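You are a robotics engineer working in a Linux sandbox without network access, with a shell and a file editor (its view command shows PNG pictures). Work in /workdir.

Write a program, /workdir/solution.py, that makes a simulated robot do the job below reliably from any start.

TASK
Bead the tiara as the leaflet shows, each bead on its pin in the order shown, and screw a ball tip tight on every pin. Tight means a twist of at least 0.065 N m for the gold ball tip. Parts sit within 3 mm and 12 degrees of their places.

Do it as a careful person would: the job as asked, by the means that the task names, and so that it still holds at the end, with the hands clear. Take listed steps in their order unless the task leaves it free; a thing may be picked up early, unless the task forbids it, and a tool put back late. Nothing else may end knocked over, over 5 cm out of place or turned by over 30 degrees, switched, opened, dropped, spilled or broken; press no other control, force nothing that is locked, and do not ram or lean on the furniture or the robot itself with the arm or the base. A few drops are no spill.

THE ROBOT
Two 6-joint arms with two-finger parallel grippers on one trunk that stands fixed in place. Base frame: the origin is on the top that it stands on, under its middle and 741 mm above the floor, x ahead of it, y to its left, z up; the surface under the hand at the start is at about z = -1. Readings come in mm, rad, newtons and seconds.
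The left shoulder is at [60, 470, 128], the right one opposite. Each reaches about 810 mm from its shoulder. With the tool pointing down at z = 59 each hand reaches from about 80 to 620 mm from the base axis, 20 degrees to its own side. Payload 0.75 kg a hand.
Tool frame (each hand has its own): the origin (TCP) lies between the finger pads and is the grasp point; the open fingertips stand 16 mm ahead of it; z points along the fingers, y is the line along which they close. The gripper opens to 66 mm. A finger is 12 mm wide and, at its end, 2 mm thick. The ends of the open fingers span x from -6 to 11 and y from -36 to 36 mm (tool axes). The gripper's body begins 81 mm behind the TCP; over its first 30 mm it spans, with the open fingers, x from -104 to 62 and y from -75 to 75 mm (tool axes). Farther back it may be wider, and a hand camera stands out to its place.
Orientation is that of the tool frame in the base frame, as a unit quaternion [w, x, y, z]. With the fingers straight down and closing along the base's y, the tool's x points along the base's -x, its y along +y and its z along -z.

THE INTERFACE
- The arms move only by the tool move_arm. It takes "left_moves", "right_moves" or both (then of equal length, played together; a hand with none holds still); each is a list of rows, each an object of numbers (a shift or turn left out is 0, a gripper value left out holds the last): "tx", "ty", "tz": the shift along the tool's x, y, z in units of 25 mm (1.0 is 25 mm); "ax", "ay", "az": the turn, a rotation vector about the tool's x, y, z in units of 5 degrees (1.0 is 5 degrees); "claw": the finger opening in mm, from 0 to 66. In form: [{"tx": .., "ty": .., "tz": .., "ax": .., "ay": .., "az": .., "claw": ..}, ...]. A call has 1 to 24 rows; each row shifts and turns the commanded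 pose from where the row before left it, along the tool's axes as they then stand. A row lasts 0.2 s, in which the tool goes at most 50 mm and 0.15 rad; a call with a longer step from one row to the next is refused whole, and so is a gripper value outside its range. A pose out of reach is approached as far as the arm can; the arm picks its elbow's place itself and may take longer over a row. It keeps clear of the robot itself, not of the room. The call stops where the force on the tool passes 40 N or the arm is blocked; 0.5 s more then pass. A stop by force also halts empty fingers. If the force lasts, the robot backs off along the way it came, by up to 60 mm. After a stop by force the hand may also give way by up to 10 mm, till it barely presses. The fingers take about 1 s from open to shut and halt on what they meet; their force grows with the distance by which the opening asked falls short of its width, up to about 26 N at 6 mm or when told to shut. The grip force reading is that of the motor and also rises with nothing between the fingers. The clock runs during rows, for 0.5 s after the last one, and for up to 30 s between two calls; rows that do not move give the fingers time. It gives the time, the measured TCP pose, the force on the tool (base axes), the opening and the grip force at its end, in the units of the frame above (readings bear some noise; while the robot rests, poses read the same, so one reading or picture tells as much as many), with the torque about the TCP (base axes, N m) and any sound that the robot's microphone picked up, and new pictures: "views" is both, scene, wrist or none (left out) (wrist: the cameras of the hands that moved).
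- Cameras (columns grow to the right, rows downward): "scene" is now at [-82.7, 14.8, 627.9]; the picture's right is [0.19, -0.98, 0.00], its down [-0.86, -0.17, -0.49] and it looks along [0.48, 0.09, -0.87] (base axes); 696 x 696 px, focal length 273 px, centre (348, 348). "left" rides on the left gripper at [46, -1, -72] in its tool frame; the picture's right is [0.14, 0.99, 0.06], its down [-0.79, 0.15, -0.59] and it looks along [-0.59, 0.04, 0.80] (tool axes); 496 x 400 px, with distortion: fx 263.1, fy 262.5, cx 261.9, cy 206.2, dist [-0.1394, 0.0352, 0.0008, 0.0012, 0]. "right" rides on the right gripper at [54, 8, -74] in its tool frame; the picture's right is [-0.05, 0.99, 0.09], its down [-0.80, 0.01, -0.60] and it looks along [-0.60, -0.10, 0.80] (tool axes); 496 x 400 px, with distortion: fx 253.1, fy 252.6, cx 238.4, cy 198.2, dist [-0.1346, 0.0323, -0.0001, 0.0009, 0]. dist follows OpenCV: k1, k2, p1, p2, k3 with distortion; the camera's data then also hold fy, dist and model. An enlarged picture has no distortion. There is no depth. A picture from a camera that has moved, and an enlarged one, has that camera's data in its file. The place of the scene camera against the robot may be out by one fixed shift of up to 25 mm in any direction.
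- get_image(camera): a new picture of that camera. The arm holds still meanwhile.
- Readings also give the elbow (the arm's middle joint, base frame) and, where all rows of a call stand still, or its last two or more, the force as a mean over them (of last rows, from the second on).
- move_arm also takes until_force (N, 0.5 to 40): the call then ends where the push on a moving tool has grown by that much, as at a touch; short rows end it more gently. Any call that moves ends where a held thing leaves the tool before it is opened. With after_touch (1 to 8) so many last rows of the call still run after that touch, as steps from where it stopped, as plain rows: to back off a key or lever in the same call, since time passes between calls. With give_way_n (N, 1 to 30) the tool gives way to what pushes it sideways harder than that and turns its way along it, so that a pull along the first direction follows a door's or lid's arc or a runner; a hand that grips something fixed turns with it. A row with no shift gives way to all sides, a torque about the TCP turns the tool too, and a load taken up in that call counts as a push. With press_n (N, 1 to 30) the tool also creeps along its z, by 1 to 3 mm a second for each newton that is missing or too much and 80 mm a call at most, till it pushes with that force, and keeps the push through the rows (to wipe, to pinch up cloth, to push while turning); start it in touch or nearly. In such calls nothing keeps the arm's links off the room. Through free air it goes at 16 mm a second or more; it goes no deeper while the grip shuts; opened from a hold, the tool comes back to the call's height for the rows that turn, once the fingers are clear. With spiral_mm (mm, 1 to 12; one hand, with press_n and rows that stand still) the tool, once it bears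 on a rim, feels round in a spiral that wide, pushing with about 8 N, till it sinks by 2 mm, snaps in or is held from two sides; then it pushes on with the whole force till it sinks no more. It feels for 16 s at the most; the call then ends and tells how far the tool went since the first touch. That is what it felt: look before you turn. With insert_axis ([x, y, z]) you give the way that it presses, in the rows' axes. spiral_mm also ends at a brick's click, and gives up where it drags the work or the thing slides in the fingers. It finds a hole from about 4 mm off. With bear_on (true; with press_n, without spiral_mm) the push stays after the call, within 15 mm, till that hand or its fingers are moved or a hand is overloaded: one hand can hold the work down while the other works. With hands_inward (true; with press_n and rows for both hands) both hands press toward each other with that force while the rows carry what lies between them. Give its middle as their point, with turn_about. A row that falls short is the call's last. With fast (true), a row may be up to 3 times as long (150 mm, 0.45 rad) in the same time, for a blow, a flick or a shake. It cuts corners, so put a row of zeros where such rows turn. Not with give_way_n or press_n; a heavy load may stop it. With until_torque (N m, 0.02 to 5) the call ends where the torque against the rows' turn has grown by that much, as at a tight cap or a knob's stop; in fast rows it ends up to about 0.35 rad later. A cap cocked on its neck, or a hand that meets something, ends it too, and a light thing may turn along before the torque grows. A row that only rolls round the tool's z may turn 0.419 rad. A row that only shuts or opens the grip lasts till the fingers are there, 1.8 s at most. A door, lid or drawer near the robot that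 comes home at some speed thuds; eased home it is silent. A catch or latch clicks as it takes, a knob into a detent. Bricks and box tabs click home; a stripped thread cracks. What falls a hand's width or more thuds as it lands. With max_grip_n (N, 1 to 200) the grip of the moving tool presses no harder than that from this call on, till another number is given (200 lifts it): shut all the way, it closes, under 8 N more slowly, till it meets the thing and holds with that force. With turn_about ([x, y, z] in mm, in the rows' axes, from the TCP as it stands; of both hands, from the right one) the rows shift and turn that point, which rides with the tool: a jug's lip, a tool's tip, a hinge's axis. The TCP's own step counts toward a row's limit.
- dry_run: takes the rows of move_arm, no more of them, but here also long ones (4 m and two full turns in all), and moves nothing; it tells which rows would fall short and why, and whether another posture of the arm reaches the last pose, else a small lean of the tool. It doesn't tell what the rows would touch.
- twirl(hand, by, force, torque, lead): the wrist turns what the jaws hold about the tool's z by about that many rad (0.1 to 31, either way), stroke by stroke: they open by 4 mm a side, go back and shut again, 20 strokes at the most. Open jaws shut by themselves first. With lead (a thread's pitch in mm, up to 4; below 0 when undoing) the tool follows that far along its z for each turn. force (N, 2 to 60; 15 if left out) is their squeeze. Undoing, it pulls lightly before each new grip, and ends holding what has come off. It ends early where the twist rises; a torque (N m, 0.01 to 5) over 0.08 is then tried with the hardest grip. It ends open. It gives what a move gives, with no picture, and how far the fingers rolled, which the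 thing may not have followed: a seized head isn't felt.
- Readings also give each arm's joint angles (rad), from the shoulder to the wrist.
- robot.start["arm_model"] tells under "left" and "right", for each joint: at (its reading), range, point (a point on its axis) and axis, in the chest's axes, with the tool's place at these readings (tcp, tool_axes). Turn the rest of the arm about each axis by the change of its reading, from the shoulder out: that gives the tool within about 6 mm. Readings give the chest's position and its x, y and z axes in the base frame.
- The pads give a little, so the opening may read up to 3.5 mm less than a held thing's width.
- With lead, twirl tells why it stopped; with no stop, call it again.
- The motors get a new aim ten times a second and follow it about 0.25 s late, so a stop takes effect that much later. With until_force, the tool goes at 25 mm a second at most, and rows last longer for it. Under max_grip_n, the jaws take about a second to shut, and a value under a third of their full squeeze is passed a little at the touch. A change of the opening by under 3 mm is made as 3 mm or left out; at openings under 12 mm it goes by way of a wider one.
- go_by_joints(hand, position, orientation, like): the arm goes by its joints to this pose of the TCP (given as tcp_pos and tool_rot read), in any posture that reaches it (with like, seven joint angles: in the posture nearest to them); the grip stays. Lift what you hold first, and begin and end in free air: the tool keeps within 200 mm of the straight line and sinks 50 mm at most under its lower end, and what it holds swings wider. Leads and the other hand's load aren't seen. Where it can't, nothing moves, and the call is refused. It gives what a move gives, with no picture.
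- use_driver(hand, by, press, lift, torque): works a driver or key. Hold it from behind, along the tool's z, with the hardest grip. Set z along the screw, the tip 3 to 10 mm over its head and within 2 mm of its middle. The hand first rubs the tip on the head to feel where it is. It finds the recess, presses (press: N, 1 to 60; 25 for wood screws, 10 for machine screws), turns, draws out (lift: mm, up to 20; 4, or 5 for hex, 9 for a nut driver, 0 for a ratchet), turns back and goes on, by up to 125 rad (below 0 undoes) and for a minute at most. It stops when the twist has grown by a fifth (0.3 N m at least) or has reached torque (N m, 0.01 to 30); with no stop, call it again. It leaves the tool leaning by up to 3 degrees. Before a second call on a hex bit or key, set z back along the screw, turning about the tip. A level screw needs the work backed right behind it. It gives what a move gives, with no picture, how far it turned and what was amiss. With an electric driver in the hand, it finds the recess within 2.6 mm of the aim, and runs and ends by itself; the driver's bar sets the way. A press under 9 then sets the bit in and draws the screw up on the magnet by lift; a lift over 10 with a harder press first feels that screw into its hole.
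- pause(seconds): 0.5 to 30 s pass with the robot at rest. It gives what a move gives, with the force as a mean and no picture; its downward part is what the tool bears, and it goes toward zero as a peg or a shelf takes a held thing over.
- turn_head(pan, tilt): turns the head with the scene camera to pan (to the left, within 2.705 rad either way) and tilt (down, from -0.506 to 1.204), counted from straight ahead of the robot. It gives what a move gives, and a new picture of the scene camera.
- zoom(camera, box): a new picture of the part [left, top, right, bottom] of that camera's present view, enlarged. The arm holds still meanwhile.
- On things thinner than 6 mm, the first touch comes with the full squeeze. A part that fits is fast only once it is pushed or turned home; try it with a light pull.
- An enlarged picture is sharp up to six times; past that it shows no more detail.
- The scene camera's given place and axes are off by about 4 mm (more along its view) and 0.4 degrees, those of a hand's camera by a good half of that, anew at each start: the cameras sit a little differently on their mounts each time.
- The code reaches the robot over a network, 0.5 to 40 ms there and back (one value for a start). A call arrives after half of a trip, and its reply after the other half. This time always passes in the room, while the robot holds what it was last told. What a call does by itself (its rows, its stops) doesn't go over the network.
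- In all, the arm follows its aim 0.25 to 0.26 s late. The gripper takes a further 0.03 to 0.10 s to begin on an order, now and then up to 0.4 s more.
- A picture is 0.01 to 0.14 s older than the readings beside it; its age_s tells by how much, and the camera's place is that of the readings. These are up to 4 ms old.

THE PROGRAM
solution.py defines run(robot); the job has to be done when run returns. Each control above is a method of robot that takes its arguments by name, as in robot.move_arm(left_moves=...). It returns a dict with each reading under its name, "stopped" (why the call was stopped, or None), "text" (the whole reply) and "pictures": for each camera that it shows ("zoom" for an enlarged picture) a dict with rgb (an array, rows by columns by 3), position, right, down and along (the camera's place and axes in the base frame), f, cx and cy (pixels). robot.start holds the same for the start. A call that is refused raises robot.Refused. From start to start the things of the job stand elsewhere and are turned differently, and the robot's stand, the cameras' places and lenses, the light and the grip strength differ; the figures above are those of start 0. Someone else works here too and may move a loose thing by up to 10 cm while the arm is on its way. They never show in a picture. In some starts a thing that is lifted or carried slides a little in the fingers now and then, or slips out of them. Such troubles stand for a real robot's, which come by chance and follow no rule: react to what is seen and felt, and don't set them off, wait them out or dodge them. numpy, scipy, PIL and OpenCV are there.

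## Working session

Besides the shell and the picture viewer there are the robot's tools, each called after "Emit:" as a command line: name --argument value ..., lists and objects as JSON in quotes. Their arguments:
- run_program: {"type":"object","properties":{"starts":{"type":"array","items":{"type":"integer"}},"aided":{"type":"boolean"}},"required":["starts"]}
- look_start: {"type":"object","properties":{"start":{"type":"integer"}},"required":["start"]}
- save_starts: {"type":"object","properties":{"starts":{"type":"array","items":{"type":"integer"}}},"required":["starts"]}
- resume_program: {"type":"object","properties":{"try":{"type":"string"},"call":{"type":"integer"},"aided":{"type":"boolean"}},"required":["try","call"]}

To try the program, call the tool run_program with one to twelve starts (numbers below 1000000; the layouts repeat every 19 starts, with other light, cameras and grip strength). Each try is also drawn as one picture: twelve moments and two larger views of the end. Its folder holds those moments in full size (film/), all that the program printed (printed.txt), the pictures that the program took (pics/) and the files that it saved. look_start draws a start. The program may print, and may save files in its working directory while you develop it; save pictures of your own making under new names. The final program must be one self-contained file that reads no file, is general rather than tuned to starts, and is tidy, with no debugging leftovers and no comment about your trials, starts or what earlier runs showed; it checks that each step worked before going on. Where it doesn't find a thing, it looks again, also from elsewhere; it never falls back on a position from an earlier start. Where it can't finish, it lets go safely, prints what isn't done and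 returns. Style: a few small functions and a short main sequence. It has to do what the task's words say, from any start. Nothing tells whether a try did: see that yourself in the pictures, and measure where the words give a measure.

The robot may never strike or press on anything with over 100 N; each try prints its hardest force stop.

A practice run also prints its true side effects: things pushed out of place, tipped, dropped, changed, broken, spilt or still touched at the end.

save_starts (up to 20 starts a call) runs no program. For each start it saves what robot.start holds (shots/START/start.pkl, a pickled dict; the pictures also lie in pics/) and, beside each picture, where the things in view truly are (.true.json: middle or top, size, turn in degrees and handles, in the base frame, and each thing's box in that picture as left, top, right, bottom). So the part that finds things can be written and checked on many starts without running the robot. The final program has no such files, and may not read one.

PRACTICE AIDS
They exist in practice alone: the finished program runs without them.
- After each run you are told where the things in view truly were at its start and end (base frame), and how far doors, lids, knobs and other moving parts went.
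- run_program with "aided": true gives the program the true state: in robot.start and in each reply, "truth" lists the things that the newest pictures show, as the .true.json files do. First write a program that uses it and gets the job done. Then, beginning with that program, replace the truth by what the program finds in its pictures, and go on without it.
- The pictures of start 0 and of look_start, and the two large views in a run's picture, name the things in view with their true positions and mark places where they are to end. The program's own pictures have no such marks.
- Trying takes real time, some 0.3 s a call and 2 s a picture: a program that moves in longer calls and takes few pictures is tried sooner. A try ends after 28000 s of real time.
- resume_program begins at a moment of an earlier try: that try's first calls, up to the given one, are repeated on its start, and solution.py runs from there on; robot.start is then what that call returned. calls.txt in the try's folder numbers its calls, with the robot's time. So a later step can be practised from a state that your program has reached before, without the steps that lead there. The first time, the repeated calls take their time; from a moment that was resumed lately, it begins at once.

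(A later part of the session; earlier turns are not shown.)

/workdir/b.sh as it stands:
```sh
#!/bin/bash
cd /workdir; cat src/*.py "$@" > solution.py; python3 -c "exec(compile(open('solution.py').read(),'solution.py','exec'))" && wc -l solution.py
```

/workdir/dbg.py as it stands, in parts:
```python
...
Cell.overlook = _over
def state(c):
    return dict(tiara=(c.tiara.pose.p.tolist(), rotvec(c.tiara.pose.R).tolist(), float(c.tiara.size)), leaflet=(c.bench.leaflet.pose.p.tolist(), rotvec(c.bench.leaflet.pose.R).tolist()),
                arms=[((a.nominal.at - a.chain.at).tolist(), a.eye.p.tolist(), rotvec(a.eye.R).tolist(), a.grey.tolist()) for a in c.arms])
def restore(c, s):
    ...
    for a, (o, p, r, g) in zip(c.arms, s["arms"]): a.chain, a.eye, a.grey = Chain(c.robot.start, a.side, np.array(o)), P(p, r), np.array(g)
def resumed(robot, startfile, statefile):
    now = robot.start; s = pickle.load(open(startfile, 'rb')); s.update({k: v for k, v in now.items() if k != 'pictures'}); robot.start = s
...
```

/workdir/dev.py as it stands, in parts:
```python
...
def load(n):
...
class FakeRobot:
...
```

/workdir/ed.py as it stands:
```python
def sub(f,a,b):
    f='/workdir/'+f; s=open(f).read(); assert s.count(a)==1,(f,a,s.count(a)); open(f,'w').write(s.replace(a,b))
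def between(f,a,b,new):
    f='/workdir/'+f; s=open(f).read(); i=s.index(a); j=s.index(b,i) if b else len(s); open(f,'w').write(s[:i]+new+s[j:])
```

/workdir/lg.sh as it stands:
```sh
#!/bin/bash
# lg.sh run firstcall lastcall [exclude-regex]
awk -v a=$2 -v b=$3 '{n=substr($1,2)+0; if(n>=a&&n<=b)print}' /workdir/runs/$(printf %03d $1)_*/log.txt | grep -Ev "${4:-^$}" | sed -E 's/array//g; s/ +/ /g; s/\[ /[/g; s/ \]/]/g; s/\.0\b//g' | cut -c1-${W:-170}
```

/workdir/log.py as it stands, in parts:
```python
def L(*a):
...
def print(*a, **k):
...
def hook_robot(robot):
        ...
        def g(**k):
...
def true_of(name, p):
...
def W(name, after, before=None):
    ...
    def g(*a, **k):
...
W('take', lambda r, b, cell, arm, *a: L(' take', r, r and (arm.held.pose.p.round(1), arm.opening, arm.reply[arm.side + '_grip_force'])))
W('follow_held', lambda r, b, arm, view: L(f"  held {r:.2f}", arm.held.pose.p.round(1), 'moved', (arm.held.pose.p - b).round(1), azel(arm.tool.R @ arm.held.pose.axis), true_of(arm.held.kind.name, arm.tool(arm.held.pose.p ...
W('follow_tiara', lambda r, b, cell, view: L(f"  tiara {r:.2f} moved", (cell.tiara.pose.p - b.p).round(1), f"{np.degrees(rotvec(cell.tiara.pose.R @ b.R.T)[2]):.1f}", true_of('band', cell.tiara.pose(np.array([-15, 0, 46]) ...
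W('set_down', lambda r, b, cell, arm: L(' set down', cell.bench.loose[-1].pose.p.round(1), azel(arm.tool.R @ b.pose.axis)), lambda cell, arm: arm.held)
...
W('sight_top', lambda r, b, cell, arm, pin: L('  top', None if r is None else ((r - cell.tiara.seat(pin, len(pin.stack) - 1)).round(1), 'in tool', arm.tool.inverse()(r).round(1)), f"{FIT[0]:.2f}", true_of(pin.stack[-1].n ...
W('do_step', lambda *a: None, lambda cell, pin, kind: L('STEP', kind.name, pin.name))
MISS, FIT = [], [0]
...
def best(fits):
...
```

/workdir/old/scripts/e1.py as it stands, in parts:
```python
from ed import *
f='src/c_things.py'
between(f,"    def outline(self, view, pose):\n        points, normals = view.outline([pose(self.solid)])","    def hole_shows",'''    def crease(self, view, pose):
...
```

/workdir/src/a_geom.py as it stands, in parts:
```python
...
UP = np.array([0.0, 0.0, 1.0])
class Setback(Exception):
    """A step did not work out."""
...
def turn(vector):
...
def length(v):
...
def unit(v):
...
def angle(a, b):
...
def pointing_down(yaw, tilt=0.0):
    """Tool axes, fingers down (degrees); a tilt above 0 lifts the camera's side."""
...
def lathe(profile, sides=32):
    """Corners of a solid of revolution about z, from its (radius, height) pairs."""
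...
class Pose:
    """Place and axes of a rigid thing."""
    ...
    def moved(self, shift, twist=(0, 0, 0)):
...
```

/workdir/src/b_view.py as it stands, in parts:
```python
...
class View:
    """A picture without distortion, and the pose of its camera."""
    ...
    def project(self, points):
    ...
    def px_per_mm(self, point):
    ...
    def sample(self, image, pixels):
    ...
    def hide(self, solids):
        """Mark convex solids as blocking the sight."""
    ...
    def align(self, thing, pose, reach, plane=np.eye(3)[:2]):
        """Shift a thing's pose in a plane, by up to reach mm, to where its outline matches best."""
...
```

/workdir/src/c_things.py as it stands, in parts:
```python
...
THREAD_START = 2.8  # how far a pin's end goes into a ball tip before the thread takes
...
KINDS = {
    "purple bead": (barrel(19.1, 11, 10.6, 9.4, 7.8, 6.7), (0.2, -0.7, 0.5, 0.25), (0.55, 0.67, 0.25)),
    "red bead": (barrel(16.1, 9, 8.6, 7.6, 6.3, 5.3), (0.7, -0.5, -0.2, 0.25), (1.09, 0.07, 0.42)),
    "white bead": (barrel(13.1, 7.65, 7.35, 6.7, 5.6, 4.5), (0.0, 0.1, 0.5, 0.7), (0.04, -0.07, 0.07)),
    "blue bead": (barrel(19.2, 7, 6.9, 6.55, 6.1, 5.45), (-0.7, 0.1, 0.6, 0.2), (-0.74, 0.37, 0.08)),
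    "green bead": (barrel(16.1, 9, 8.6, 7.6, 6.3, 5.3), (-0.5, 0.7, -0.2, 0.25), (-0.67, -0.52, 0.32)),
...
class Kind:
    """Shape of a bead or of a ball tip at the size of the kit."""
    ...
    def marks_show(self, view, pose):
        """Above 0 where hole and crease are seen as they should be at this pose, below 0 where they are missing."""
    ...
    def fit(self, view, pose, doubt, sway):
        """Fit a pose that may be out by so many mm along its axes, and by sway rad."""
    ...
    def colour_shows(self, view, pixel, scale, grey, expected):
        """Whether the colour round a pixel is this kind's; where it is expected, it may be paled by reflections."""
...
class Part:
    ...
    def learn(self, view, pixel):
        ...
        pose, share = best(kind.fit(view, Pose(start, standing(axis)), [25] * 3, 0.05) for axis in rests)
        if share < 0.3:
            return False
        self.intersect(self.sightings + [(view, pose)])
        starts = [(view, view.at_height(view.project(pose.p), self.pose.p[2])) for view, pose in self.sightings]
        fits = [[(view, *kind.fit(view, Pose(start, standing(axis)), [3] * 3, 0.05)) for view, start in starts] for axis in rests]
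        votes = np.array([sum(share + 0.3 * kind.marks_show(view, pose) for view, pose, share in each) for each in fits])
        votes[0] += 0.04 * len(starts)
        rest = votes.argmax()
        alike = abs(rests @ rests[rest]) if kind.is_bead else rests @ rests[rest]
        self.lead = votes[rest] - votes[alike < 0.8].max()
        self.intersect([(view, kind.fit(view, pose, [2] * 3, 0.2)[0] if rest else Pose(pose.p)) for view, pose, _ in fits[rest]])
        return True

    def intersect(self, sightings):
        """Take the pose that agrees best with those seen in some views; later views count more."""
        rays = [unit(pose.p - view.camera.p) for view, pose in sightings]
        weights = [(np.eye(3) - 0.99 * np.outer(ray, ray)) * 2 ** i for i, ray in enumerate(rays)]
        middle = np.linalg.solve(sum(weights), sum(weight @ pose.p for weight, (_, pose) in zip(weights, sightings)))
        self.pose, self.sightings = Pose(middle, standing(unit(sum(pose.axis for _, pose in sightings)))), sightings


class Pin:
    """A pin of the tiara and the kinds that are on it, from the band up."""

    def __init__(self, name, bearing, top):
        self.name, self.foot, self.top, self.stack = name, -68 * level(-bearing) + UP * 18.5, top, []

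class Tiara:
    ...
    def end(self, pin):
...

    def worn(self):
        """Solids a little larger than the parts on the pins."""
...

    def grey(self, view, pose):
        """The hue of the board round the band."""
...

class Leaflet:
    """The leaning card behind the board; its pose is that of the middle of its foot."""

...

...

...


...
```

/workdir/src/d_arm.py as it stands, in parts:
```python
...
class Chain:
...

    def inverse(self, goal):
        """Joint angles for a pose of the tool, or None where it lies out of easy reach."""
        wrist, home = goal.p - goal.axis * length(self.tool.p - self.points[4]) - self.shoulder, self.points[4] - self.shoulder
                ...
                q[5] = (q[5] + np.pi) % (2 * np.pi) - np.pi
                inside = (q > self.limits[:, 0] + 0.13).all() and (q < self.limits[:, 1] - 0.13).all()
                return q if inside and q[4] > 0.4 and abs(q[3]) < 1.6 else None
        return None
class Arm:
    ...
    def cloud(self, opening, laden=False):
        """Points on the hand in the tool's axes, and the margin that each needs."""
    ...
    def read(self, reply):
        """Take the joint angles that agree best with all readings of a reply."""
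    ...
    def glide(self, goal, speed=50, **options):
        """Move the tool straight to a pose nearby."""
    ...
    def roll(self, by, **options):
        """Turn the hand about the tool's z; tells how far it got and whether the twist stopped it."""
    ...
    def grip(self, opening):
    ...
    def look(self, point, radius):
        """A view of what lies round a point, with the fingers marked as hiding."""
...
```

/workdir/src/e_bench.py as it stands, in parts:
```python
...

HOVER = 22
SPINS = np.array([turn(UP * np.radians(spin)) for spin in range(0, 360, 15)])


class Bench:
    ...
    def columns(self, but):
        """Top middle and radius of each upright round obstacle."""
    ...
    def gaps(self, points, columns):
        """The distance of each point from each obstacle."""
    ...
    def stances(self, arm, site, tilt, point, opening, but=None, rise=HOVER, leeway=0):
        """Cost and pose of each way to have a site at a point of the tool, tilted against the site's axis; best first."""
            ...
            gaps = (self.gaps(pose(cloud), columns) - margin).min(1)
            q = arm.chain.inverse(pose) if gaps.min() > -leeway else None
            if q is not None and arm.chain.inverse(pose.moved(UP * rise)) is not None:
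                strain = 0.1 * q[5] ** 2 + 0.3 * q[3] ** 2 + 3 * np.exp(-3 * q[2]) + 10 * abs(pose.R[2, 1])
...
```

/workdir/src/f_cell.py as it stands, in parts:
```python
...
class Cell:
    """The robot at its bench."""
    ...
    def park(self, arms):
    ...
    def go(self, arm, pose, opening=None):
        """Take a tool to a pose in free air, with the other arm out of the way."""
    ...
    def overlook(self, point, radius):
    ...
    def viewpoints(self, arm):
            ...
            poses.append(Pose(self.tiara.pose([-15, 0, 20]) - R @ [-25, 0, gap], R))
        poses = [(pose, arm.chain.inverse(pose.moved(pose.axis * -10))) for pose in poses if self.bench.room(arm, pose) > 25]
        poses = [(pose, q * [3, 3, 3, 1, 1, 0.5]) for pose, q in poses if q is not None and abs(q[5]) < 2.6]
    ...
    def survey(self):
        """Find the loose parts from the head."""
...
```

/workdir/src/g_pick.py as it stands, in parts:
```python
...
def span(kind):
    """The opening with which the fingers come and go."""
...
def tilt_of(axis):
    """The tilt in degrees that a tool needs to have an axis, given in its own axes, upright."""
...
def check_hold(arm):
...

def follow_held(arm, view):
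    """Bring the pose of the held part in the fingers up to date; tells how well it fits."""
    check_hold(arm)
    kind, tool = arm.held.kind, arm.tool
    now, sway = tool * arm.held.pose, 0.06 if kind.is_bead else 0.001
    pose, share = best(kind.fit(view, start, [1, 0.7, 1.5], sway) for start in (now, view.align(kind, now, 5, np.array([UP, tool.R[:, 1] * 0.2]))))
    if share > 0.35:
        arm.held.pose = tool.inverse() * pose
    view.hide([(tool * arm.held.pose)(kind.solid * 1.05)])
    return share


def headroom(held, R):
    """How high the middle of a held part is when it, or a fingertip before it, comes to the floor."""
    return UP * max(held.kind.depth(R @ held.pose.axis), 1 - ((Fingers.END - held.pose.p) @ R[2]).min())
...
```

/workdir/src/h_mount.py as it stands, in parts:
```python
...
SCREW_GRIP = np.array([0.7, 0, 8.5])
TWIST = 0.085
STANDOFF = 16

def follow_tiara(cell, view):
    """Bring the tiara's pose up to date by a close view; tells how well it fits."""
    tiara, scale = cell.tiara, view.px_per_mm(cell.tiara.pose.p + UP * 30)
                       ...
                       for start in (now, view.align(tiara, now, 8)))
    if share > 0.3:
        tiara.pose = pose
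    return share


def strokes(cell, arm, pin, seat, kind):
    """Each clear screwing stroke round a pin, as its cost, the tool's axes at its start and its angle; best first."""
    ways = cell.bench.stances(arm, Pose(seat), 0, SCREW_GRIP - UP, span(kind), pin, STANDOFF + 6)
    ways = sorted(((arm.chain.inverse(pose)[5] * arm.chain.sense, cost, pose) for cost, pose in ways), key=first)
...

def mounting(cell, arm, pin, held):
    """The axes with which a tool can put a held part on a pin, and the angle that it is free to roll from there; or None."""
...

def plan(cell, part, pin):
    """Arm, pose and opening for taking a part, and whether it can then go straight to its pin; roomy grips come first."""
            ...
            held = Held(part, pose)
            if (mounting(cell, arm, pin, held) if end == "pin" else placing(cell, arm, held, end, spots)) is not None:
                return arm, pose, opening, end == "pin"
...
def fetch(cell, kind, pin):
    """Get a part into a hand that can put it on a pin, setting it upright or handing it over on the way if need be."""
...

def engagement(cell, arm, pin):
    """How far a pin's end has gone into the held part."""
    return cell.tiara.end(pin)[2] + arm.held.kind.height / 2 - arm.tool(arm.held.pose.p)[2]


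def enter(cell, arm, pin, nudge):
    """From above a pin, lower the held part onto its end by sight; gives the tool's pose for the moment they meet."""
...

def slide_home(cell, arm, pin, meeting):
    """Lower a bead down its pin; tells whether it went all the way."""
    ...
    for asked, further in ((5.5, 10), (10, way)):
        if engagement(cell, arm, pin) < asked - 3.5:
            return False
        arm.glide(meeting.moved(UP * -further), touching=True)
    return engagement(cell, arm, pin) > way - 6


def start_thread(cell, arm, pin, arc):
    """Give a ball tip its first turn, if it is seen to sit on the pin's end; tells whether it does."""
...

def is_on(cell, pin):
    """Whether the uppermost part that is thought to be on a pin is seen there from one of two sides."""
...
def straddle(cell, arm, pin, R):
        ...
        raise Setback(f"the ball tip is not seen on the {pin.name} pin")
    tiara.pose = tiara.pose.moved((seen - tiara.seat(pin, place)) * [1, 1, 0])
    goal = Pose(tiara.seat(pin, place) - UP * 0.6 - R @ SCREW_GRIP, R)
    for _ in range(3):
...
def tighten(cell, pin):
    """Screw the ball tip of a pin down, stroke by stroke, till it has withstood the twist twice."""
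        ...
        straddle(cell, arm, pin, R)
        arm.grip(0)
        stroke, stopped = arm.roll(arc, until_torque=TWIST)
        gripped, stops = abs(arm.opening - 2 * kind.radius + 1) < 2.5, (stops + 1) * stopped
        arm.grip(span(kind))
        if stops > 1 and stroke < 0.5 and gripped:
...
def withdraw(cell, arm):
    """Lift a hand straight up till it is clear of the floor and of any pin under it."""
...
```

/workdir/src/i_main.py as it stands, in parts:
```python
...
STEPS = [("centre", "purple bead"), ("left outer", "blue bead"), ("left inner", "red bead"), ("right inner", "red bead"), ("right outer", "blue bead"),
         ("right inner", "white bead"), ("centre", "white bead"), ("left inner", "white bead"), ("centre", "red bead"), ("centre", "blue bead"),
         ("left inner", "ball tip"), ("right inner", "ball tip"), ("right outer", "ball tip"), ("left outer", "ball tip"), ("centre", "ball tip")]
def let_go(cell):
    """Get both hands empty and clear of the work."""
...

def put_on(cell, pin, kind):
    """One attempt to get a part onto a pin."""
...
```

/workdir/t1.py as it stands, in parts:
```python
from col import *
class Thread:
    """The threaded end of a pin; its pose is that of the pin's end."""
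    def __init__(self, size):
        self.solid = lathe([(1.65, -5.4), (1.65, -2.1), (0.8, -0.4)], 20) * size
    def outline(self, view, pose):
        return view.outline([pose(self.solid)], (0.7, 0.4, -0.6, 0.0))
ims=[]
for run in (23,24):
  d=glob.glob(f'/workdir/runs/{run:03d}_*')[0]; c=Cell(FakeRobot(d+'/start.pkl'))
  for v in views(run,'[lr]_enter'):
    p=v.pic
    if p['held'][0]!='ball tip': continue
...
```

```bash
cd /workdir && cat > e3.py <<'E'
from ed import *
sub('src/d_arm.py','''    def inverse(self, goal):
        """Joint angles for a pose of the tool, or None where it lies out of easy reach."""''','''    def inverse(self, goal, spare=0.0):
        """Joint angles for a pose of the tool, or None where it is not reached with so many rad to spare."""''')
sub('src/d_arm.py','< 592:','< 600:')
sub('src/d_arm.py','''                inside = (q > self.limits[:, 0] + 0.13).all() and (q < self.limits[:, 1] - 0.13).all()
                return q if inside and q[4] > 0.4 and abs(q[3]) < 1.6 else None''','''                room = min(*q - self.limits[:, 0], *self.limits[:, 1] - q, q[2] - 0.48, 1.73 - abs(q[3]), q[4] - 0.27)
                return q if room > 0.05 + spare else None''')
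sub('src/e_bench.py','HOVER = 22\n','HOVER = 22\nSPARE = 0.08\n')
sub('src/e_bench.py','q = arm.chain.inverse(pose) if','q = arm.chain.inverse(pose, SPARE) if')
sub('src/e_bench.py','arm.chain.inverse(pose.moved(UP * rise)) is','arm.chain.inverse(pose.moved(UP * rise), SPARE) is')
sub('src/f_cell.py','arm.chain.inverse(pose.moved(pose.axis * -10))','arm.chain.inverse(pose.moved(pose.axis * -10), SPARE)')
sub('src/c_things.py','''    def worn(self):''','''    def pull(self, pin, seen):
        """Bring a pin under a point; the band turns round its disc more easily than it slides."""
        before, after = self.end(pin) - self.pose.p, seen - self.pose.p
        self.pose = self.pose.moved(0, UP * np.cross(before, after)[2] / (before[:2] @ after[:2]))
        self.pose = self.pose.moved((seen - self.end(pin)) * [1, 1, 0])

    def worn(self):''')
sub('src/c_things.py','''class Leaflet:''','''class Thread:
    """The bright threaded stretch of a pin; its pose is that of the pin's end."""

    def __init__(self, size):
        self.solid = lathe([(1.65, -5.4), (1.65, -2.1), (0.8, -0.4)], 20) * size

    def outline(self, view, pose):
        return view.outline([pose(self.solid)], (0.7, 0.4, -0.6, 0.0))


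class Leaflet:''')
between('src/g_pick.py','def follow_held','def headroom','''def follow_held(arm, view):
    """Bring the pose of the held part in the fingers up to date, and mark it as hiding."""
    check_hold(arm)
    kind, tool = arm.held.kind, arm.tool
    now, doubts = tool * arm.held.pose, ([1, 0.7, 1.5], 0.06 if kind.is_bead else 0.01)
    pose, share = best(kind.fit(view, start, *doubts) for start in (now, view.align(kind, now, 5, np.array([UP, tool.R[:, 1] * 0.2]))))
    fits = [(pose, share + 0.2)] + [kind.fit(view, pose.moved(0, tool.R[:, 1] * slip), *doubts) for slip in (-0.45, -0.22, 0.22, 0.45)]
    pose, share = best((pose, share + 0.3 * kind.marks_show(view, pose)) for pose, share in fits)
    if share > 0.5:
        arm.held.pose = tool.inverse() * pose
    view.hide([(tool * arm.held.pose)(kind.solid * 1.05)])


''')
sub('src/h_mount.py','STANDOFF = 16','STANDOFF = 19')
sub('src/h_mount.py','''    """Bring the tiara's pose up to date by a close view; tells how well it fits."""''','''    """Bring the tiara's pose up to date by a close view."""''')
sub('src/h_mount.py','''    if share > 0.3:
        tiara.pose = pose
    return share
''','''    if share < 0.3:
        raise Setback("the tiara is not where it was")
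    tiara.pose = pose


def top_in(view, cell, arm, pin, reach):
    """Where the uppermost part on a pin shows, within a reach of its place; None if it is not there."""
    kind, seat = pin.stack[-1], cell.tiara.seat(pin, len(pin.stack) - 1)
    pose, share = best(kind.fit(view, start, [3, 3, 0.1], 0.01) for start in (Pose(seat), view.align(kind, Pose(seat), reach)))
    if share > (0.3 if kind.is_bead else 0.45) and kind.colour_shows(view, view.project(pose.p), view.px_per_mm(seat), arm.grey, expected=True):
        return pose.p


def follow_thread(cell, arm, pin, view):
    """Bring the tiara's pose up to date by the last bead and the thread of a pin; tells whether the thread is seen."""
    tiara, thread, bead = cell.tiara, Thread(cell.tiara.size), top_in(view, cell, arm, pin, 11)
    if bead is None:
        raise Setback(f"the {pin.name} pin is not where it was")
    tiara.pull(pin, bead)
    start = view.align(thread, Pose(tiara.end(pin)), 2.5)
    pose, share = view.fit(thread, start, view.px_per_mm(bead) * np.array([0.7, 0.5, 0.4]), [1, 1] + [0.001] * 4)
    if share > 0.3 and not view.sample(view.hidden, view.project(pose(thread.solid))).mean() > 60:
        tiara.pull(pin, pose.p)
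        return True
    return False
''')
between('src/h_mount.py','def mounting','def plan','''def mounting(cell, arm, pin, held, spare=0.0):
    """The axes with which a tool can put a held part on a pin, and the angle that it is free to roll from there; or None."""
    kind, tilt = held.kind, tilt_of(held.pose.axis) * (1 + spare)
    seat = cell.tiara.seat(pin, len(pin.stack), kind)
    if held.crosswise or not kind.is_bead and abs(tilt) > 7:
        return None
    if not kind.is_bead:
        return next(((R, arc) for _, R, arc in strokes(cell, arm, pin, seat, kind)), None)
    rise = cell.tiara.end(pin)[2] + kind.height / 2 + STANDOFF - seat[2]
    return next(((pose.R, 0) for _, pose in cell.bench.stances(arm, Pose(seat), tilt, held.pose.p, span(kind), pin, rise)), None)


''')
sub('src/h_mount.py','pin, STANDOFF + 6)','pin, STANDOFF + 3)')
sub('src/h_mount.py','(mounting(cell, arm, pin, held) if end','(mounting(cell, arm, pin, held, 0.05) if end')
between('src/h_mount.py','def enter','def slide_home','''def take_aim(cell, arm, pin):
    """Hover over a pin and see just where its end and the held part are; gives the angle that the hand is free to roll."""
    tiara, held, kind = cell.tiara, arm.held, arm.held.kind
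    for _ in range(4):
        (R, arc), axis, end = mounting(cell, arm, pin, held) or (None, None), held.pose.axis, tiara.end(pin)
        if R is None:
            raise Setback(f"the {kind.name} is held badly for the {pin.name} pin")
        cell.go(arm, Pose(end + UP * (kind.height / 2 + STANDOFF) - R @ held.pose.p, R))
        view = arm.look(end + UP * 4, 45 if kind.is_bead else 24)
        follow_held(arm, view)
        if kind.is_bead:
            follow_tiara(cell, view)
        if (kind.is_bead or follow_thread(cell, arm, pin, view)) and angle(axis, held.pose.axis) < 0.12 and length(tiara.end(pin) - end) < 5:
            return arc
    raise Setback(f"the end of the {pin.name} pin is not seen well")


def enter(cell, arm, pin, nudge):
    """Lower the held part onto the end of a pin; gives the tool's pose for the moment they meet."""
    held = arm.held
    R = turn(np.cross(arm.tool.R @ held.pose.axis, UP)) @ arm.tool.R
    meeting = Pose(cell.tiara.end(pin) + UP * held.kind.height / 2 + nudge * unit(np.cross(R[:, 1], UP)) - R @ held.pose.p, R)
    for height in (10, 5.5, 3.5, 2):
        arm.glide(meeting.moved(UP * height))
    arm.glide(meeting.moved(UP * -5.5), touching=True)
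    return meeting


''')
between('src/h_mount.py','def start_thread','def is_on','''def comes_along(cell, arm, pin):
    """Pull the held ball tip up a little; tells whether the beads of a pin are seen to rise with it."""
    beads = np.vstack([kind.solid + cell.tiara.seat(pin, place) for place, kind in enumerate(pin.stack)][-2:])
    before = arm.look(cell.tiara.end(pin), 24)
    follow_held(arm, before)
    arm.rise(5)
    after = arm.look(cell.tiara.end(pin), 24)
    beads = beads[before.sample(before.hidden, before.project(beads)) == 0]
    colours, carried = before.sample(before.log, before.project(beads)), (after.camera * before.camera.inverse())(beads)
    staying, rising = (length(after.sample(after.log, after.project(points)) - colours).sum() for points in (beads, carried))
    return rising < staying


def start_thread(cell, arm, pin, arc):
    """Give a ball tip its first turn, and let it go if the thread has taken; tells whether it has."""
    stroke, _ = arm.roll(min(arc, 1.3), until_torque=TWIST)
    down = arm.tool
    if not comes_along(cell, arm, pin):
        return False
    arm.glide(down.moved(UP * min(engagement(cell, arm, pin, down) - THREAD_START + 1, 0)), touching=True)
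    arm.grip(span(arm.held.kind))
    arm.roll(-stroke)
    return True


def mount(cell, arm, pin):
    """Put the held part on a pin and let it go."""
    kind = arm.held.kind
    for nudge in (0, 0, 1.2, -1.2):
        arc = take_aim(cell, arm, pin)
        meeting = enter(cell, arm, pin, nudge)
        if slide_home(cell, arm, pin, meeting) if kind.is_bead else start_thread(cell, arm, pin, arc):
            arm.grip(span(kind))
            arm.held = None
            pin.stack.append(kind)
            return
        arm.rise(engagement(cell, arm, pin, arm.tool) + 8)
    raise Setback(f"the {kind.name} does not go onto the {pin.name} pin")


def sight_top(cell, arm, pin):
    return top_in(arm.look(cell.tiara.seat(pin, len(pin.stack) - 1), 22), cell, arm, pin, 7)


''')
sub('src/h_mount.py','''def engagement(cell, arm, pin):
    """How far a pin's end has gone into the held part."""
    return cell.tiara.end(pin)[2] + arm.held.kind.height / 2 - arm.tool(arm.held.pose.p)[2]''','''def engagement(cell, arm, pin, tool):
    """How far a pin's end is in the held part at a pose of the tool."""
    return cell.tiara.end(pin)[2] + arm.held.kind.height / 2 - tool(arm.held.pose.p)[2]''')
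sub('src/h_mount.py','if engagement(cell, arm, pin) < asked','if engagement(cell, arm, pin, arm.tool) < asked')
sub('src/h_mount.py','return engagement(cell, arm, pin) > way','return engagement(cell, arm, pin, arm.tool) > way')
sub('src/h_mount.py','    tiara.pose = tiara.pose.moved((seen - tiara.seat(pin, place)) * [1, 1, 0])\n','    tiara.pull(pin, seen)\n')
between('src/i_main.py','def put_on','def run','''def finish(cell, pin):
    """Check the bead just put on a pin, or tighten its ball tip; then lift the hand clear."""
    arm = min(cell.arms, key=lambda arm: length(arm.tool.p - cell.tiara.end(pin)))
    if not pin.stack[-1].is_bead:
        tighten(cell, pin)
    elif sight_top(cell, arm, pin) is None:
        raise Setback(f"the {pin.stack[-1].name} is not seen on the {pin.name} pin")
    for arm in cell.arms:
        withdraw(cell, arm)


def do_step(cell, pin, kind):
    """Put a part on a pin for good; after a setback, look afresh and try again."""
    below, offered = list(pin.stack), False
    for attempt in range(8):
        try:
            if attempt:
                let_go(cell)
                pin.stack = below + [kind] * offered
                cell.survey()
            if not (offered and is_on(cell, pin)):
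                pin.stack = list(below)
                arm, offered = fetch(cell, kind, pin), True
                mount(cell, arm, pin)
            return finish(cell, pin)
        except Setback as setback:
            print(f"{kind.name} for the {pin.name} pin: {setback}")
    raise Setback("it was tried too often")


''')
s=open('log.py').read()
import re
s=s.replace('''L(f"  held {r:.2f}"''','''L(f"  held {FIT[0]:.2f}"''').replace('''L(f"  tiara {r:.2f} moved"''','''L(f"  tiara {FIT[0]:.2f} moved"''')
s=s.replace("W('do_step'","""W('follow_thread', lambda r, b, cell, arm, pin, view: L(f"  thread {r} bead {FIT[0]:.2f} th {LASTFIT[0]:.2f} moved", (cell.tiara.end(pin) - b).round(1), true_of('band', cell.tiara.pose(np.array([-15, 0, 46]) * cell.tiara.size))), lambda cell, arm, pin, view: cell.tiara.end(pin))
W('comes_along', lambda r, b, cell, arm, pin: L('  along', r, (arm.tool.p - b).round(1), 'F', arm.reply[arm.side + '_contact_force'], true_of('band', cell.tiara.pose(np.array([-15, 0, 46]) * cell.tiara.size))), lambda cell, arm, pin: arm.tool.p)
LASTFIT = [0]; _vf = View.fit
def _vfit(*a):
    r = _vf(*a); LASTFIT[0] = r[1]; return r
View.fit = _vfit
W('do_step'""")
open('log.py','w').write(s)
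E
python3 e3.py && cat > e4.py <<'E'


def run(robot):
    d = '/workdir/runs/024_start1/'
    robot = hook_robot(robot); cell = resumed(robot, d + 'start.pkl', d + 'state.pkl')
    pickle.dump(robot.start, open('start.pkl', 'wb'))
    T = pickle.load(open(d + 'v103_l_watch.pkl', 'rb'))['tiara']
    cell.bench.kit = cell.tiara.pose = Pose(T[0], T[1])
    for pin, s in zip(cell.tiara.pins, T[3]): pin.stack = [cell.kinds[n] for n in s]
    import glob
    sv = pickle.load(open(sorted(glob.glob(d + 'v???_s.pkl'))[3], 'rb'))
    cell.lens = robot.turn_head(pan=0.0, tilt=1.1)['pictures']['scene']; cell.head = Pose(*sv['cam'])
    cell.park(cell.arms); cell.grey = cell.tiara.grey(cell.overlook([400, 0, 60], 380), cell.tiara.pose); cell.survey()
    for name, kind in [STEPS[i] for i in (13, 14, 12, 11, 10)]:
        do_step(cell, next(pin for pin in cell.tiara.pins if pin.name == name), cell.kinds[kind])
    let_go(cell)
E
./b.sh dbg.py log.py e4.py; ls runs/024*/v103*; sed -n 355,358p runs/024*/calls.txt | cut -c1-150
```

```text
1555 solution.py
runs/024_start1/v103_l_watch.pkl
runs/024_start1/v103_l_watch.png
355 621.3 s zoom
356 623.2 s move_arm
357 625.9 s move_arm
358 625.9 s zoom
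```

```bash
cd /workdir && cat > e3.py <<'E'
from ed import *
sub('src/h_mount.py','''def engagement(cell, arm, pin, tool):
    """How far a pin's end is in the held part at a pose of the tool."""
    return cell.tiara.end(pin)[2] + arm.held.kind.height / 2 - tool(arm.held.pose.p)[2]''','''def engagement(cell, arm, pin):
    """How far a pin's end has gone into the held part."""
    return cell.tiara.end(pin)[2] + arm.held.kind.height / 2 - arm.tool(arm.held.pose.p)[2]''')
sub('src/h_mount.py','arm.glide(down.moved(UP * min(engagement(cell, arm, pin, down) - THREAD_START + 1, 0)), touching=True)','arm.glide(down, touching=True)')
s=open('src/h_mount.py').read().replace('engagement(cell, arm, pin, arm.tool)','engagement(cell, arm, pin)'); open('src/h_mount.py','w').write(s)
sub('src/h_mount.py','''        arm.grip(0)
        stroke, stopped''','''        arm.grip(0)
        if arm.opening < 2 * kind.radius - 5:
            raise Setback(f"no ball tip is felt on the {pin.name} pin")
        stroke, stopped''')
E
python3 e3.py; ./b.sh dbg.py log.py e4.py
```

```text
1557 solution.py
```

Emit:
resume_program --try "024_start1" --call 356 --aided true

```text
start 1: the program crashed; ended at 2533 s after 1134 calls; force stops 0; side effects: none; picture: runs/025_start1/film.png
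truly, at the start (base frame, mm): large purple bead middle [165.0, -76.0, 0.0], turned 35.0 degrees; white bead middle [201.0, 278.0, 8.0], turned 62.0 degrees; red bead middle [339.0, -224.0, -1.0], turned 33.0 degrees; long blue bead middle [336.0, 237.0, 8.0], turned 61.0 degrees; red bead middle [174.0, 24.0, -1.0], turned 167.0 degrees; white bead middle [361.0, 179.0, 8.0], turned 135.0 degrees; red bead middle [373.0, -147.0, 9.0], turned 104.0 degrees; white bead middle [264.0, 381.0, -3.0], turned -177.0 degrees; long blue bead middle [191.0, 216.0, 8.0], turned -5.0 degrees; long blue bead middle [220.0, -70.0, 8.0], turned -90.0 degrees; gold ball tip middle [190.0, -215.0, -3.0], turned -40.0 degrees; gold ball tip middle [148.0, 207.0, -2.0], turned 13.0 degrees; gold ball tip middle [426.0, 33.0, -2.0], turned 114.0 degrees; yellow bead middle [302.0, -126.0, 8.0], turned -84.0 degrees; tiara band middle [300.0, 101.0, 45.0], turned -84.0 degrees; tiara bead board middle [292.0, 100.0, 2.0], turned -84.0 degrees
truly, at the end (base frame, mm): large purple bead middle [247.0, 101.0, 29.0], turned 109.0 degrees; long blue bead middle [292.0, 44.0, 29.0], turned -56.0 degrees; red bead middle [256.0, 139.0, 27.0], turned 58.0 degrees; white bead middle [261.0, 65.0, 41.0], turned 15.0 degrees; red bead middle [247.0, 101.0, 58.0], turned 89.0 degrees; white bead middle [256.0, 138.0, 41.0], turned 19.0 degrees; gold ball tip middle [283.0, 164.0, 45.0], turned 44.0 degrees; gold ball tip middle [148.0, 207.0, -2.0], turned 13.0 degrees; gold ball tip middle [247.0, -46.0, 8.0], turned 19.0 degrees; tiara band middle [297.0, 105.0, 45.0], turned -86.0 degrees; tiara bead board middle [290.0, 103.0, 2.0], turned -84.0 degrees; yellow bead middle [301.0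, -123.0, 8.0], turned -84.0 degrees; green bead middle [193.0, 319.0, 9.0], turned -84.0 degrees; tiara leaflet middle [575.0, 127.0, 123.0], turned -82.0 degrees
[346] ball tip for the right inner pin: the ball tip cannot be brought to the right inner pin
[471] ball tip for the right inner pin: the ball tip cannot be brought to the right inner pin
[597] ball tip for the right inner pin: the ball tip cannot be brought to the right inner pin
[724] ball tip for the right inner pin: the ball tip cannot be brought to the right inner pin
[851] ball tip for the right inner pin: the ball tip cannot be brought to the right inner pin
[977] ball tip for the right inner pin: the ball tip cannot be brought to the right inner pin
[1102] ball tip for the right inner pin: the ball tip cannot be brought to the right inner pin
[1134] ball tip for the right inner pin: the ball tip is not where it was seen
Traceback (most recent call last):
  File "solution.py", line 1556, in run
    do_step(cell, next(pin for pin in cell.tiara.pins if pin.name == name), cell.kinds[kind])
    ~~~~~~~^^^^^^^^^^^^^^^^^^^^^^^^^^^^^^^^^^^^^^^^^^^^^^^^^^^^^^^^^^^^^^^^^^^^^^^^^^^^^^^^^^
  File "solution.py", line 1490, in g
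    r = f(*a, **k); after(r, b, *a, **k); return r
  File "solution.py", line 1395, in do_step
    raise Setback("it was tried too often")
<run_path>.Setback: it was tried too often
```

```bash
cd /workdir; W=150 ./lg.sh 25 0 225 "top|learn|stroke" ; W=150 ./lg.sh 25 222 300 "top|stroke"
```

```text
[10 v7 521s] survey [('yell', 299, -126, 8), ('ball', 221, 74, 8), ('ball', 244, 238, 8), ('ball', 186, -215, -3), ('ball', 145, 209, -3), ('ball', 41
[10 v7 521s] STEP ball tip left outer
[14 v9 529s] plan left tilt 0 phi 0 open 22 direct 
[20 v10 541s] take True (([0.4, 0. , 9.9]), 12.2, 33.2)
[22 v11 546s] held 1.09 [0. 0.1 10.] moved [-0.4 0.1 0.1] lean 0 az 125 true[2.1 -1.6 1.] tilt 0 yaw 124
[22 v11 547s] thread True bead 0.73 th 0.72 moved [1.1 -1.4 0.] true[0.4 -2.7 0.1] tilt 0 yaw -82
[27 v11 557s] enter 0 misses [-0.8 -1. 0.8] [-1.1 0.4 -1.5] [-0.7 0.2 3.9] F [-2.2, 3.3, 10.6]
[29 v12 564s] held 1.09 [-0.1 0.1 10.4] moved [-0.1 0. 0.4] lean 0 az 130 true[0.8 -1.7 0.7] tilt 0 yaw 48
[31 v13 569s] along True [0.1 0.8 2.6] F [-0.2, -1.2, -3.9] true[-1.6 -1.7 2.1] tilt 0 yaw -83
[34 v13 575s] start True off [-0.7 0.4 0.7]
[70 v19 679s] STEP ball tip centre
[74 v21 687s] plan left tilt -6 phi -6 open 22 direct 
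[80 v22 698s] take True (([4.2, -0. , 10.3]), 12.2, 33.1)
[82 v23 701s] held 1.06 [3.7 0. 10.4] moved [-0.5 0. 0.1] lean 6 az 73 true[2.2 -2.5 0.3] tilt 6 yaw -47
[82 v23 701s] thread True bead 0.78 th 0.68 moved [-1.7 0.1 0.] true[0.8 -2. 0.1] tilt 0 yaw -83
[87 v23 708s] enter 0 misses [0.6 0.9 0.3] [0.4 0.1 1.5] [-0.9 -0.4 2.7] F [0.3, 0.8, 5.2]
[89 v24 714s] held 0.84 [3.1 -0. 9.7] moved [-0.6 -0. -0.7] lean 7 az -52 true[2. -1.2 -0.2] tilt 0 yaw -116
[91 v25 718s] along True [0.2 0.3 3.] F [1.6, -1.8, -4.4] true[-0.2 -2. 3.1] tilt 0 yaw -87
[94 v25 723s] start True off [-0.7 0. 0.6]
[130 v31 828s] STEP ball tip right outer
[135 v33 837s] plan right tilt 31 phi -54 open 22 stage 
[141 v34 846s] take True (([4.3, 0. , 12.4]), 12, 33.3)
[143 v35 852s] held 1.00 [4.1 -0.3 12.4] moved [-0.2 -0.3 0.1] lean 0 az -113 true[2.9 -0.4 1.] tilt 1 yaw -126
[147 v35 857s] set down [229.8 20.8 9.] lean 0 az -58
[151 v37 865s] plan left tilt 6 phi 6 open 22 direct 
[158 v38 879s] take True (([4.6, -0. , 10.]), 12.3, 33.3)
[161 v39 889s] held 1.21 [4.4 0.1 10.2] moved [-0.2 0.1 0.2] lean 6 az -74 true[2.5 -1.8 0.1] tilt 6 yaw 117
[161 v39 889s] thread True bead 0.78 th 0.75 moved [-0.9 0.5 0.] true[2. -1.7 0.1] tilt 0 yaw -87
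[166 v39 900s] enter 0 misses [0.1 0.6 1.] [0.2 0.8 -0.3] [-0. -0.3 4.] F [-1.7, 3.1, 13.8]
[168 v40 905s] held 0.90 [4.9 0. 10.4] moved [0.5 -0.1 0.2] lean 8 az 154 true[2. -1.6 0.6] tilt 0 yaw 54
[170 v41 909s] along True [0.1 0.6 2.3] F [2.4, -1.5, -4.9] true[2. -1.7 1.1] tilt 1 yaw -87
[173 v41 915s] start True off [0.2 -0.7 1.1]
[221 v48 1031s] STEP ball tip right inner
[225 v50 1038s] NO FIT 0.19
[225 v50 1038s] NO FIT 0.19
[225 v50 1038s] NOT SEEN ball tip [423.5 32.94 -4.26] true[2.5 0.1 2.3] tilt 106 yaw 114
[223 v49 1035s] learn ball 0.73 [423.5 32.9 -4.3] lean 108 az 4 lead 0.45 true[2.5 0.1 2.3] tilt 106 yaw 114
[225 v50 1038s] NO FIT 0.19
[225 v50 1038s] NO FIT 0.19
[225 v50 1038s] NOT SEEN ball tip [423.5 32.94 -4.26] true[2.5 0.1 2.3] tilt 106 yaw 114
[228 v51 1044s] learn ball 0.66 [423.2 33.4 -3.2] lean 108 az 5 lead 0.97 true[2.8 -0.4 1.2] tilt 106 yaw 114
[228 v51 1044s] plan left tilt -6 phi 102 open 22 stage 
[231 v52 1051s] learn ball 0.64 [422.8 33.4 -2.6] lean 108 az 5 lead 1.16 true[3.2 -0.4 0.6] tilt 106 yaw 114
[235 v52 1055s] take True (([3.6, -0. , 8.8]), 12.5, 32.8)
[238 v53 1063s] held 1.23 [3.4 0.1 8.8] moved [-0.2 0.1 -0.] lean 108 az -150 true[2.8 -2.4 0.1] tilt 107 yaw -42
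[242 v53 1069s] set down [230.3 19.4 8.2] lean 107 az -150
[244 v54 1071s] learn ball 0.87 [235.5 18.5 4.9] lean 84 az -150 lead 0.59 true[1.5 -1.5 3.1] tilt 83 yaw -75
[246 v55 1075s] learn ball 0.72 [233.7 18.9 7.4] lean 85 az -149 lead 0.85 true[3.3 -1.9 0.6] tilt 83 yaw -75
[246 v55 1076s] plan left tilt -49 phi 36 open 22 stage 
[249 v56 1082s] learn ball 0.80 [233.7 18.8 7.2] lean 85 az -149 lead 1.38 true[3.3 -1.8 0.8] tilt 83 yaw -75
[253 v56 1091s] take True (([3.7, 0. , 11.8]), 12, 33.4)
[256 v57 1098s] held 1.12 [3.1 0.1 11.6] moved [-0.6 0.1 -0.2] lean 0 az 91 true[3.5 -1.7 0.9] tilt 2 yaw 72
[260 v57 1103s] set down [229.8 19.9 7.5] lean 0 az -56
[262 v58 1107s] learn ball 0.85 [231.1 18.8 6.7] lean 0 az 0 lead 0.57 true[1.9 -1.8 2.3] tilt 0 yaw 72
[264 v59 1111s] learn ball 0.77 [230. 19. 8.3] lean 0 az 0 lead 1.11 true[3. -2. 0.7] tilt 0 yaw 72
[264 v59 1112s] plan left tilt 6 phi 6 open 22 stage 
[266 v60 1117s] learn ball 0.54 [229.9 19. 8.3] lean 0 az 0 lead 1.55 true[3.1 -2. 0.7] tilt 0 yaw 72
[270 v60 1124s] take True (([3.4, 0. , 9.6]), 12, 32.9)
[272 v61 1126s] held 1.23 [3.3 0. 9.8] moved [-0.2 0. 0.2] lean 0 az -11 true[3.4 -1.3 1.1] tilt 0 yaw 72
[276 v61 1130s] set down [230.1 19.8 9.7] lean 0 az -2
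[278 v62 1134s] learn ball 0.86 [231.7 19.8 6.6] lean 0 az 0 lead 0.56 true[2.3 -1.8 2.4] tilt 0 yaw 72
[280 v63 1138s] learn ball 0.77 [230.7 20. 8.1] lean 0 az 0 lead 1.13 true[3.3 -2. 0.9] tilt 0 yaw 72
[280 v63 1139s] plan left tilt 6 phi 6 open 22 stage 
[282 v64 1143s] learn ball 0.51 [230.6 19.8 8.] lean 0 az 0 lead 1.25 true[3.4 -1.8 1.] tilt 0 yaw 72
[286 v64 1150s] take True (([2.7, -0. , 11.3]), 12, 33.3)
[288 v65 1152s] held 1.24 [2.6 0. 11.5] moved [-0.1 0. 0.2] lean 0 az -26 true[3. -1.5 0.] tilt 0 yaw 72
[292 v65 1155s] set down [231. 20. 7.7] lean 0 az 172
[294 v66 1159s] learn ball 0.85 [232.1 19.2 6.8] lean 0 az 0 lead 0.58 true[1.9 -1.2 2.2] tilt 0 yaw 72
[296 v67 1163s] learn ball 0.76 [231.1 19.3 8.5] lean 0 az 0 lead 1.11 true[2.9 -1.3 0.5] tilt 0 yaw 72
[296 v67 1164s] plan left tilt 6 phi 6 open 22 stage 
[298 v68 1169s] learn ball 0.53 [231.1 19.4 8.4] lean 0 az 0 lead 1.28 true[2.9 -1.4 0.6] tilt 0 yaw 72
```

```bash
cd /workdir && cat > t2.py <<'E'
from col import *
d=glob.glob('/workdir/runs/025_*')[0]; c=Cell(FakeRobot(d+'/start.pkl'))
exec(open('dbg.py').read().split('def state')[1].join(['def state','']).split('def resumed')[0])
restore(c,pickle.load(open(d+'/state.pkl','rb')))
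p=load(glob.glob(f'{d}/v060_*.pkl')[0][:-4]); T=p['tiara']; K={n:Kind(n,T[2]) for n in KINDS}
c.tiara.pose=c.bench.kit=Pose(T[0],T[1]); k=K['ball tip']
for drop in (0,1):
  for pin,s in zip(c.tiara.pins,T[3]): pin.stack=[K[n] for n in s if not(drop and n=='ball tip')]
  for pi in (1,3):
    pin=c.tiara.pins[pi]; seat=c.tiara.seat(pin,2,k)
    for a in c.arms:
        cl,m=a.cloud(span(k)); out=[]
        for R in SPINS@pointing_down(0):
            pose=Pose(seat-R@(SCREW_GRIP-UP),R); g=(c.bench.gaps(pose(cl),c.bench.columns(pin))-m); q=a.chain.inverse(pose,SPARE); q2=a.chain.inverse(pose.moved(UP*22),SPARE)
            out.append(f"{g.min():.0f}{'x'*(q is None)}{'y'*(q2 is None)}")
        print(drop,pin.name,a.side,' '.join(out))
E
python3 t2.py; python3 pv.py 25 50 11 12 13 23 24 25 39
```

```text
0 left inner left -4 -8 -4 -4 -4 4 -2 -4 -4xy -7 -4 -5 -4 -9 -4 -2 1 8 3 -2 -4 -8 -4 -5
0 left inner right -4xy -8xy -4xy -4xy -4xy 4xy -2xy -4xy -4xy -7xy -4xy -5xy -4xy -9xy -4xy -2xy 1xy 8xy 3xy -2xy -4xy -8xy -4xy -5xy
0 right inner left -6 -5 -5 -7 -5 -3 -0 6xy 5xy -1 -4 -5 -5 -5 -4 -7 -3 -4 -4 2 1 -4 -4 -5
0 right inner right -6y -5y -5y -7y -5y -3y -0y 6y 5y -1y -4y -5y -5y -5y -4y -7y -3xy -4xy -4y 2y 1y -4y -4y -5y
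1 left inner left 2 -3 1 7 7 7 7 7 4xy -2 -1 1 1 -3 1 6 7 11 7 6 4 -2 -1 1
1 left inner right 2xy -3xy 1xy 7xy 7xy 7xy 7xy 7xy 4xy -2xy -1xy 1xy 1xy -3xy 1xy 6xy 7xy 11xy 7xy 6xy 4xy -2xy -1xy 1xy
1 right inner left -1 1 1 -2 0 6 7 9xy 8xy 7 5 -1 -1 1 1 -2 -0 7 7 7 7 7 5 -1
1 right inner right -1y 1y 1y -2y 0y 6y 7y 9y 8y 7y 5y -1y -1y 1y 1y -2y -0xy 7xy 7y 7y 7y 7y 5y -1y
```

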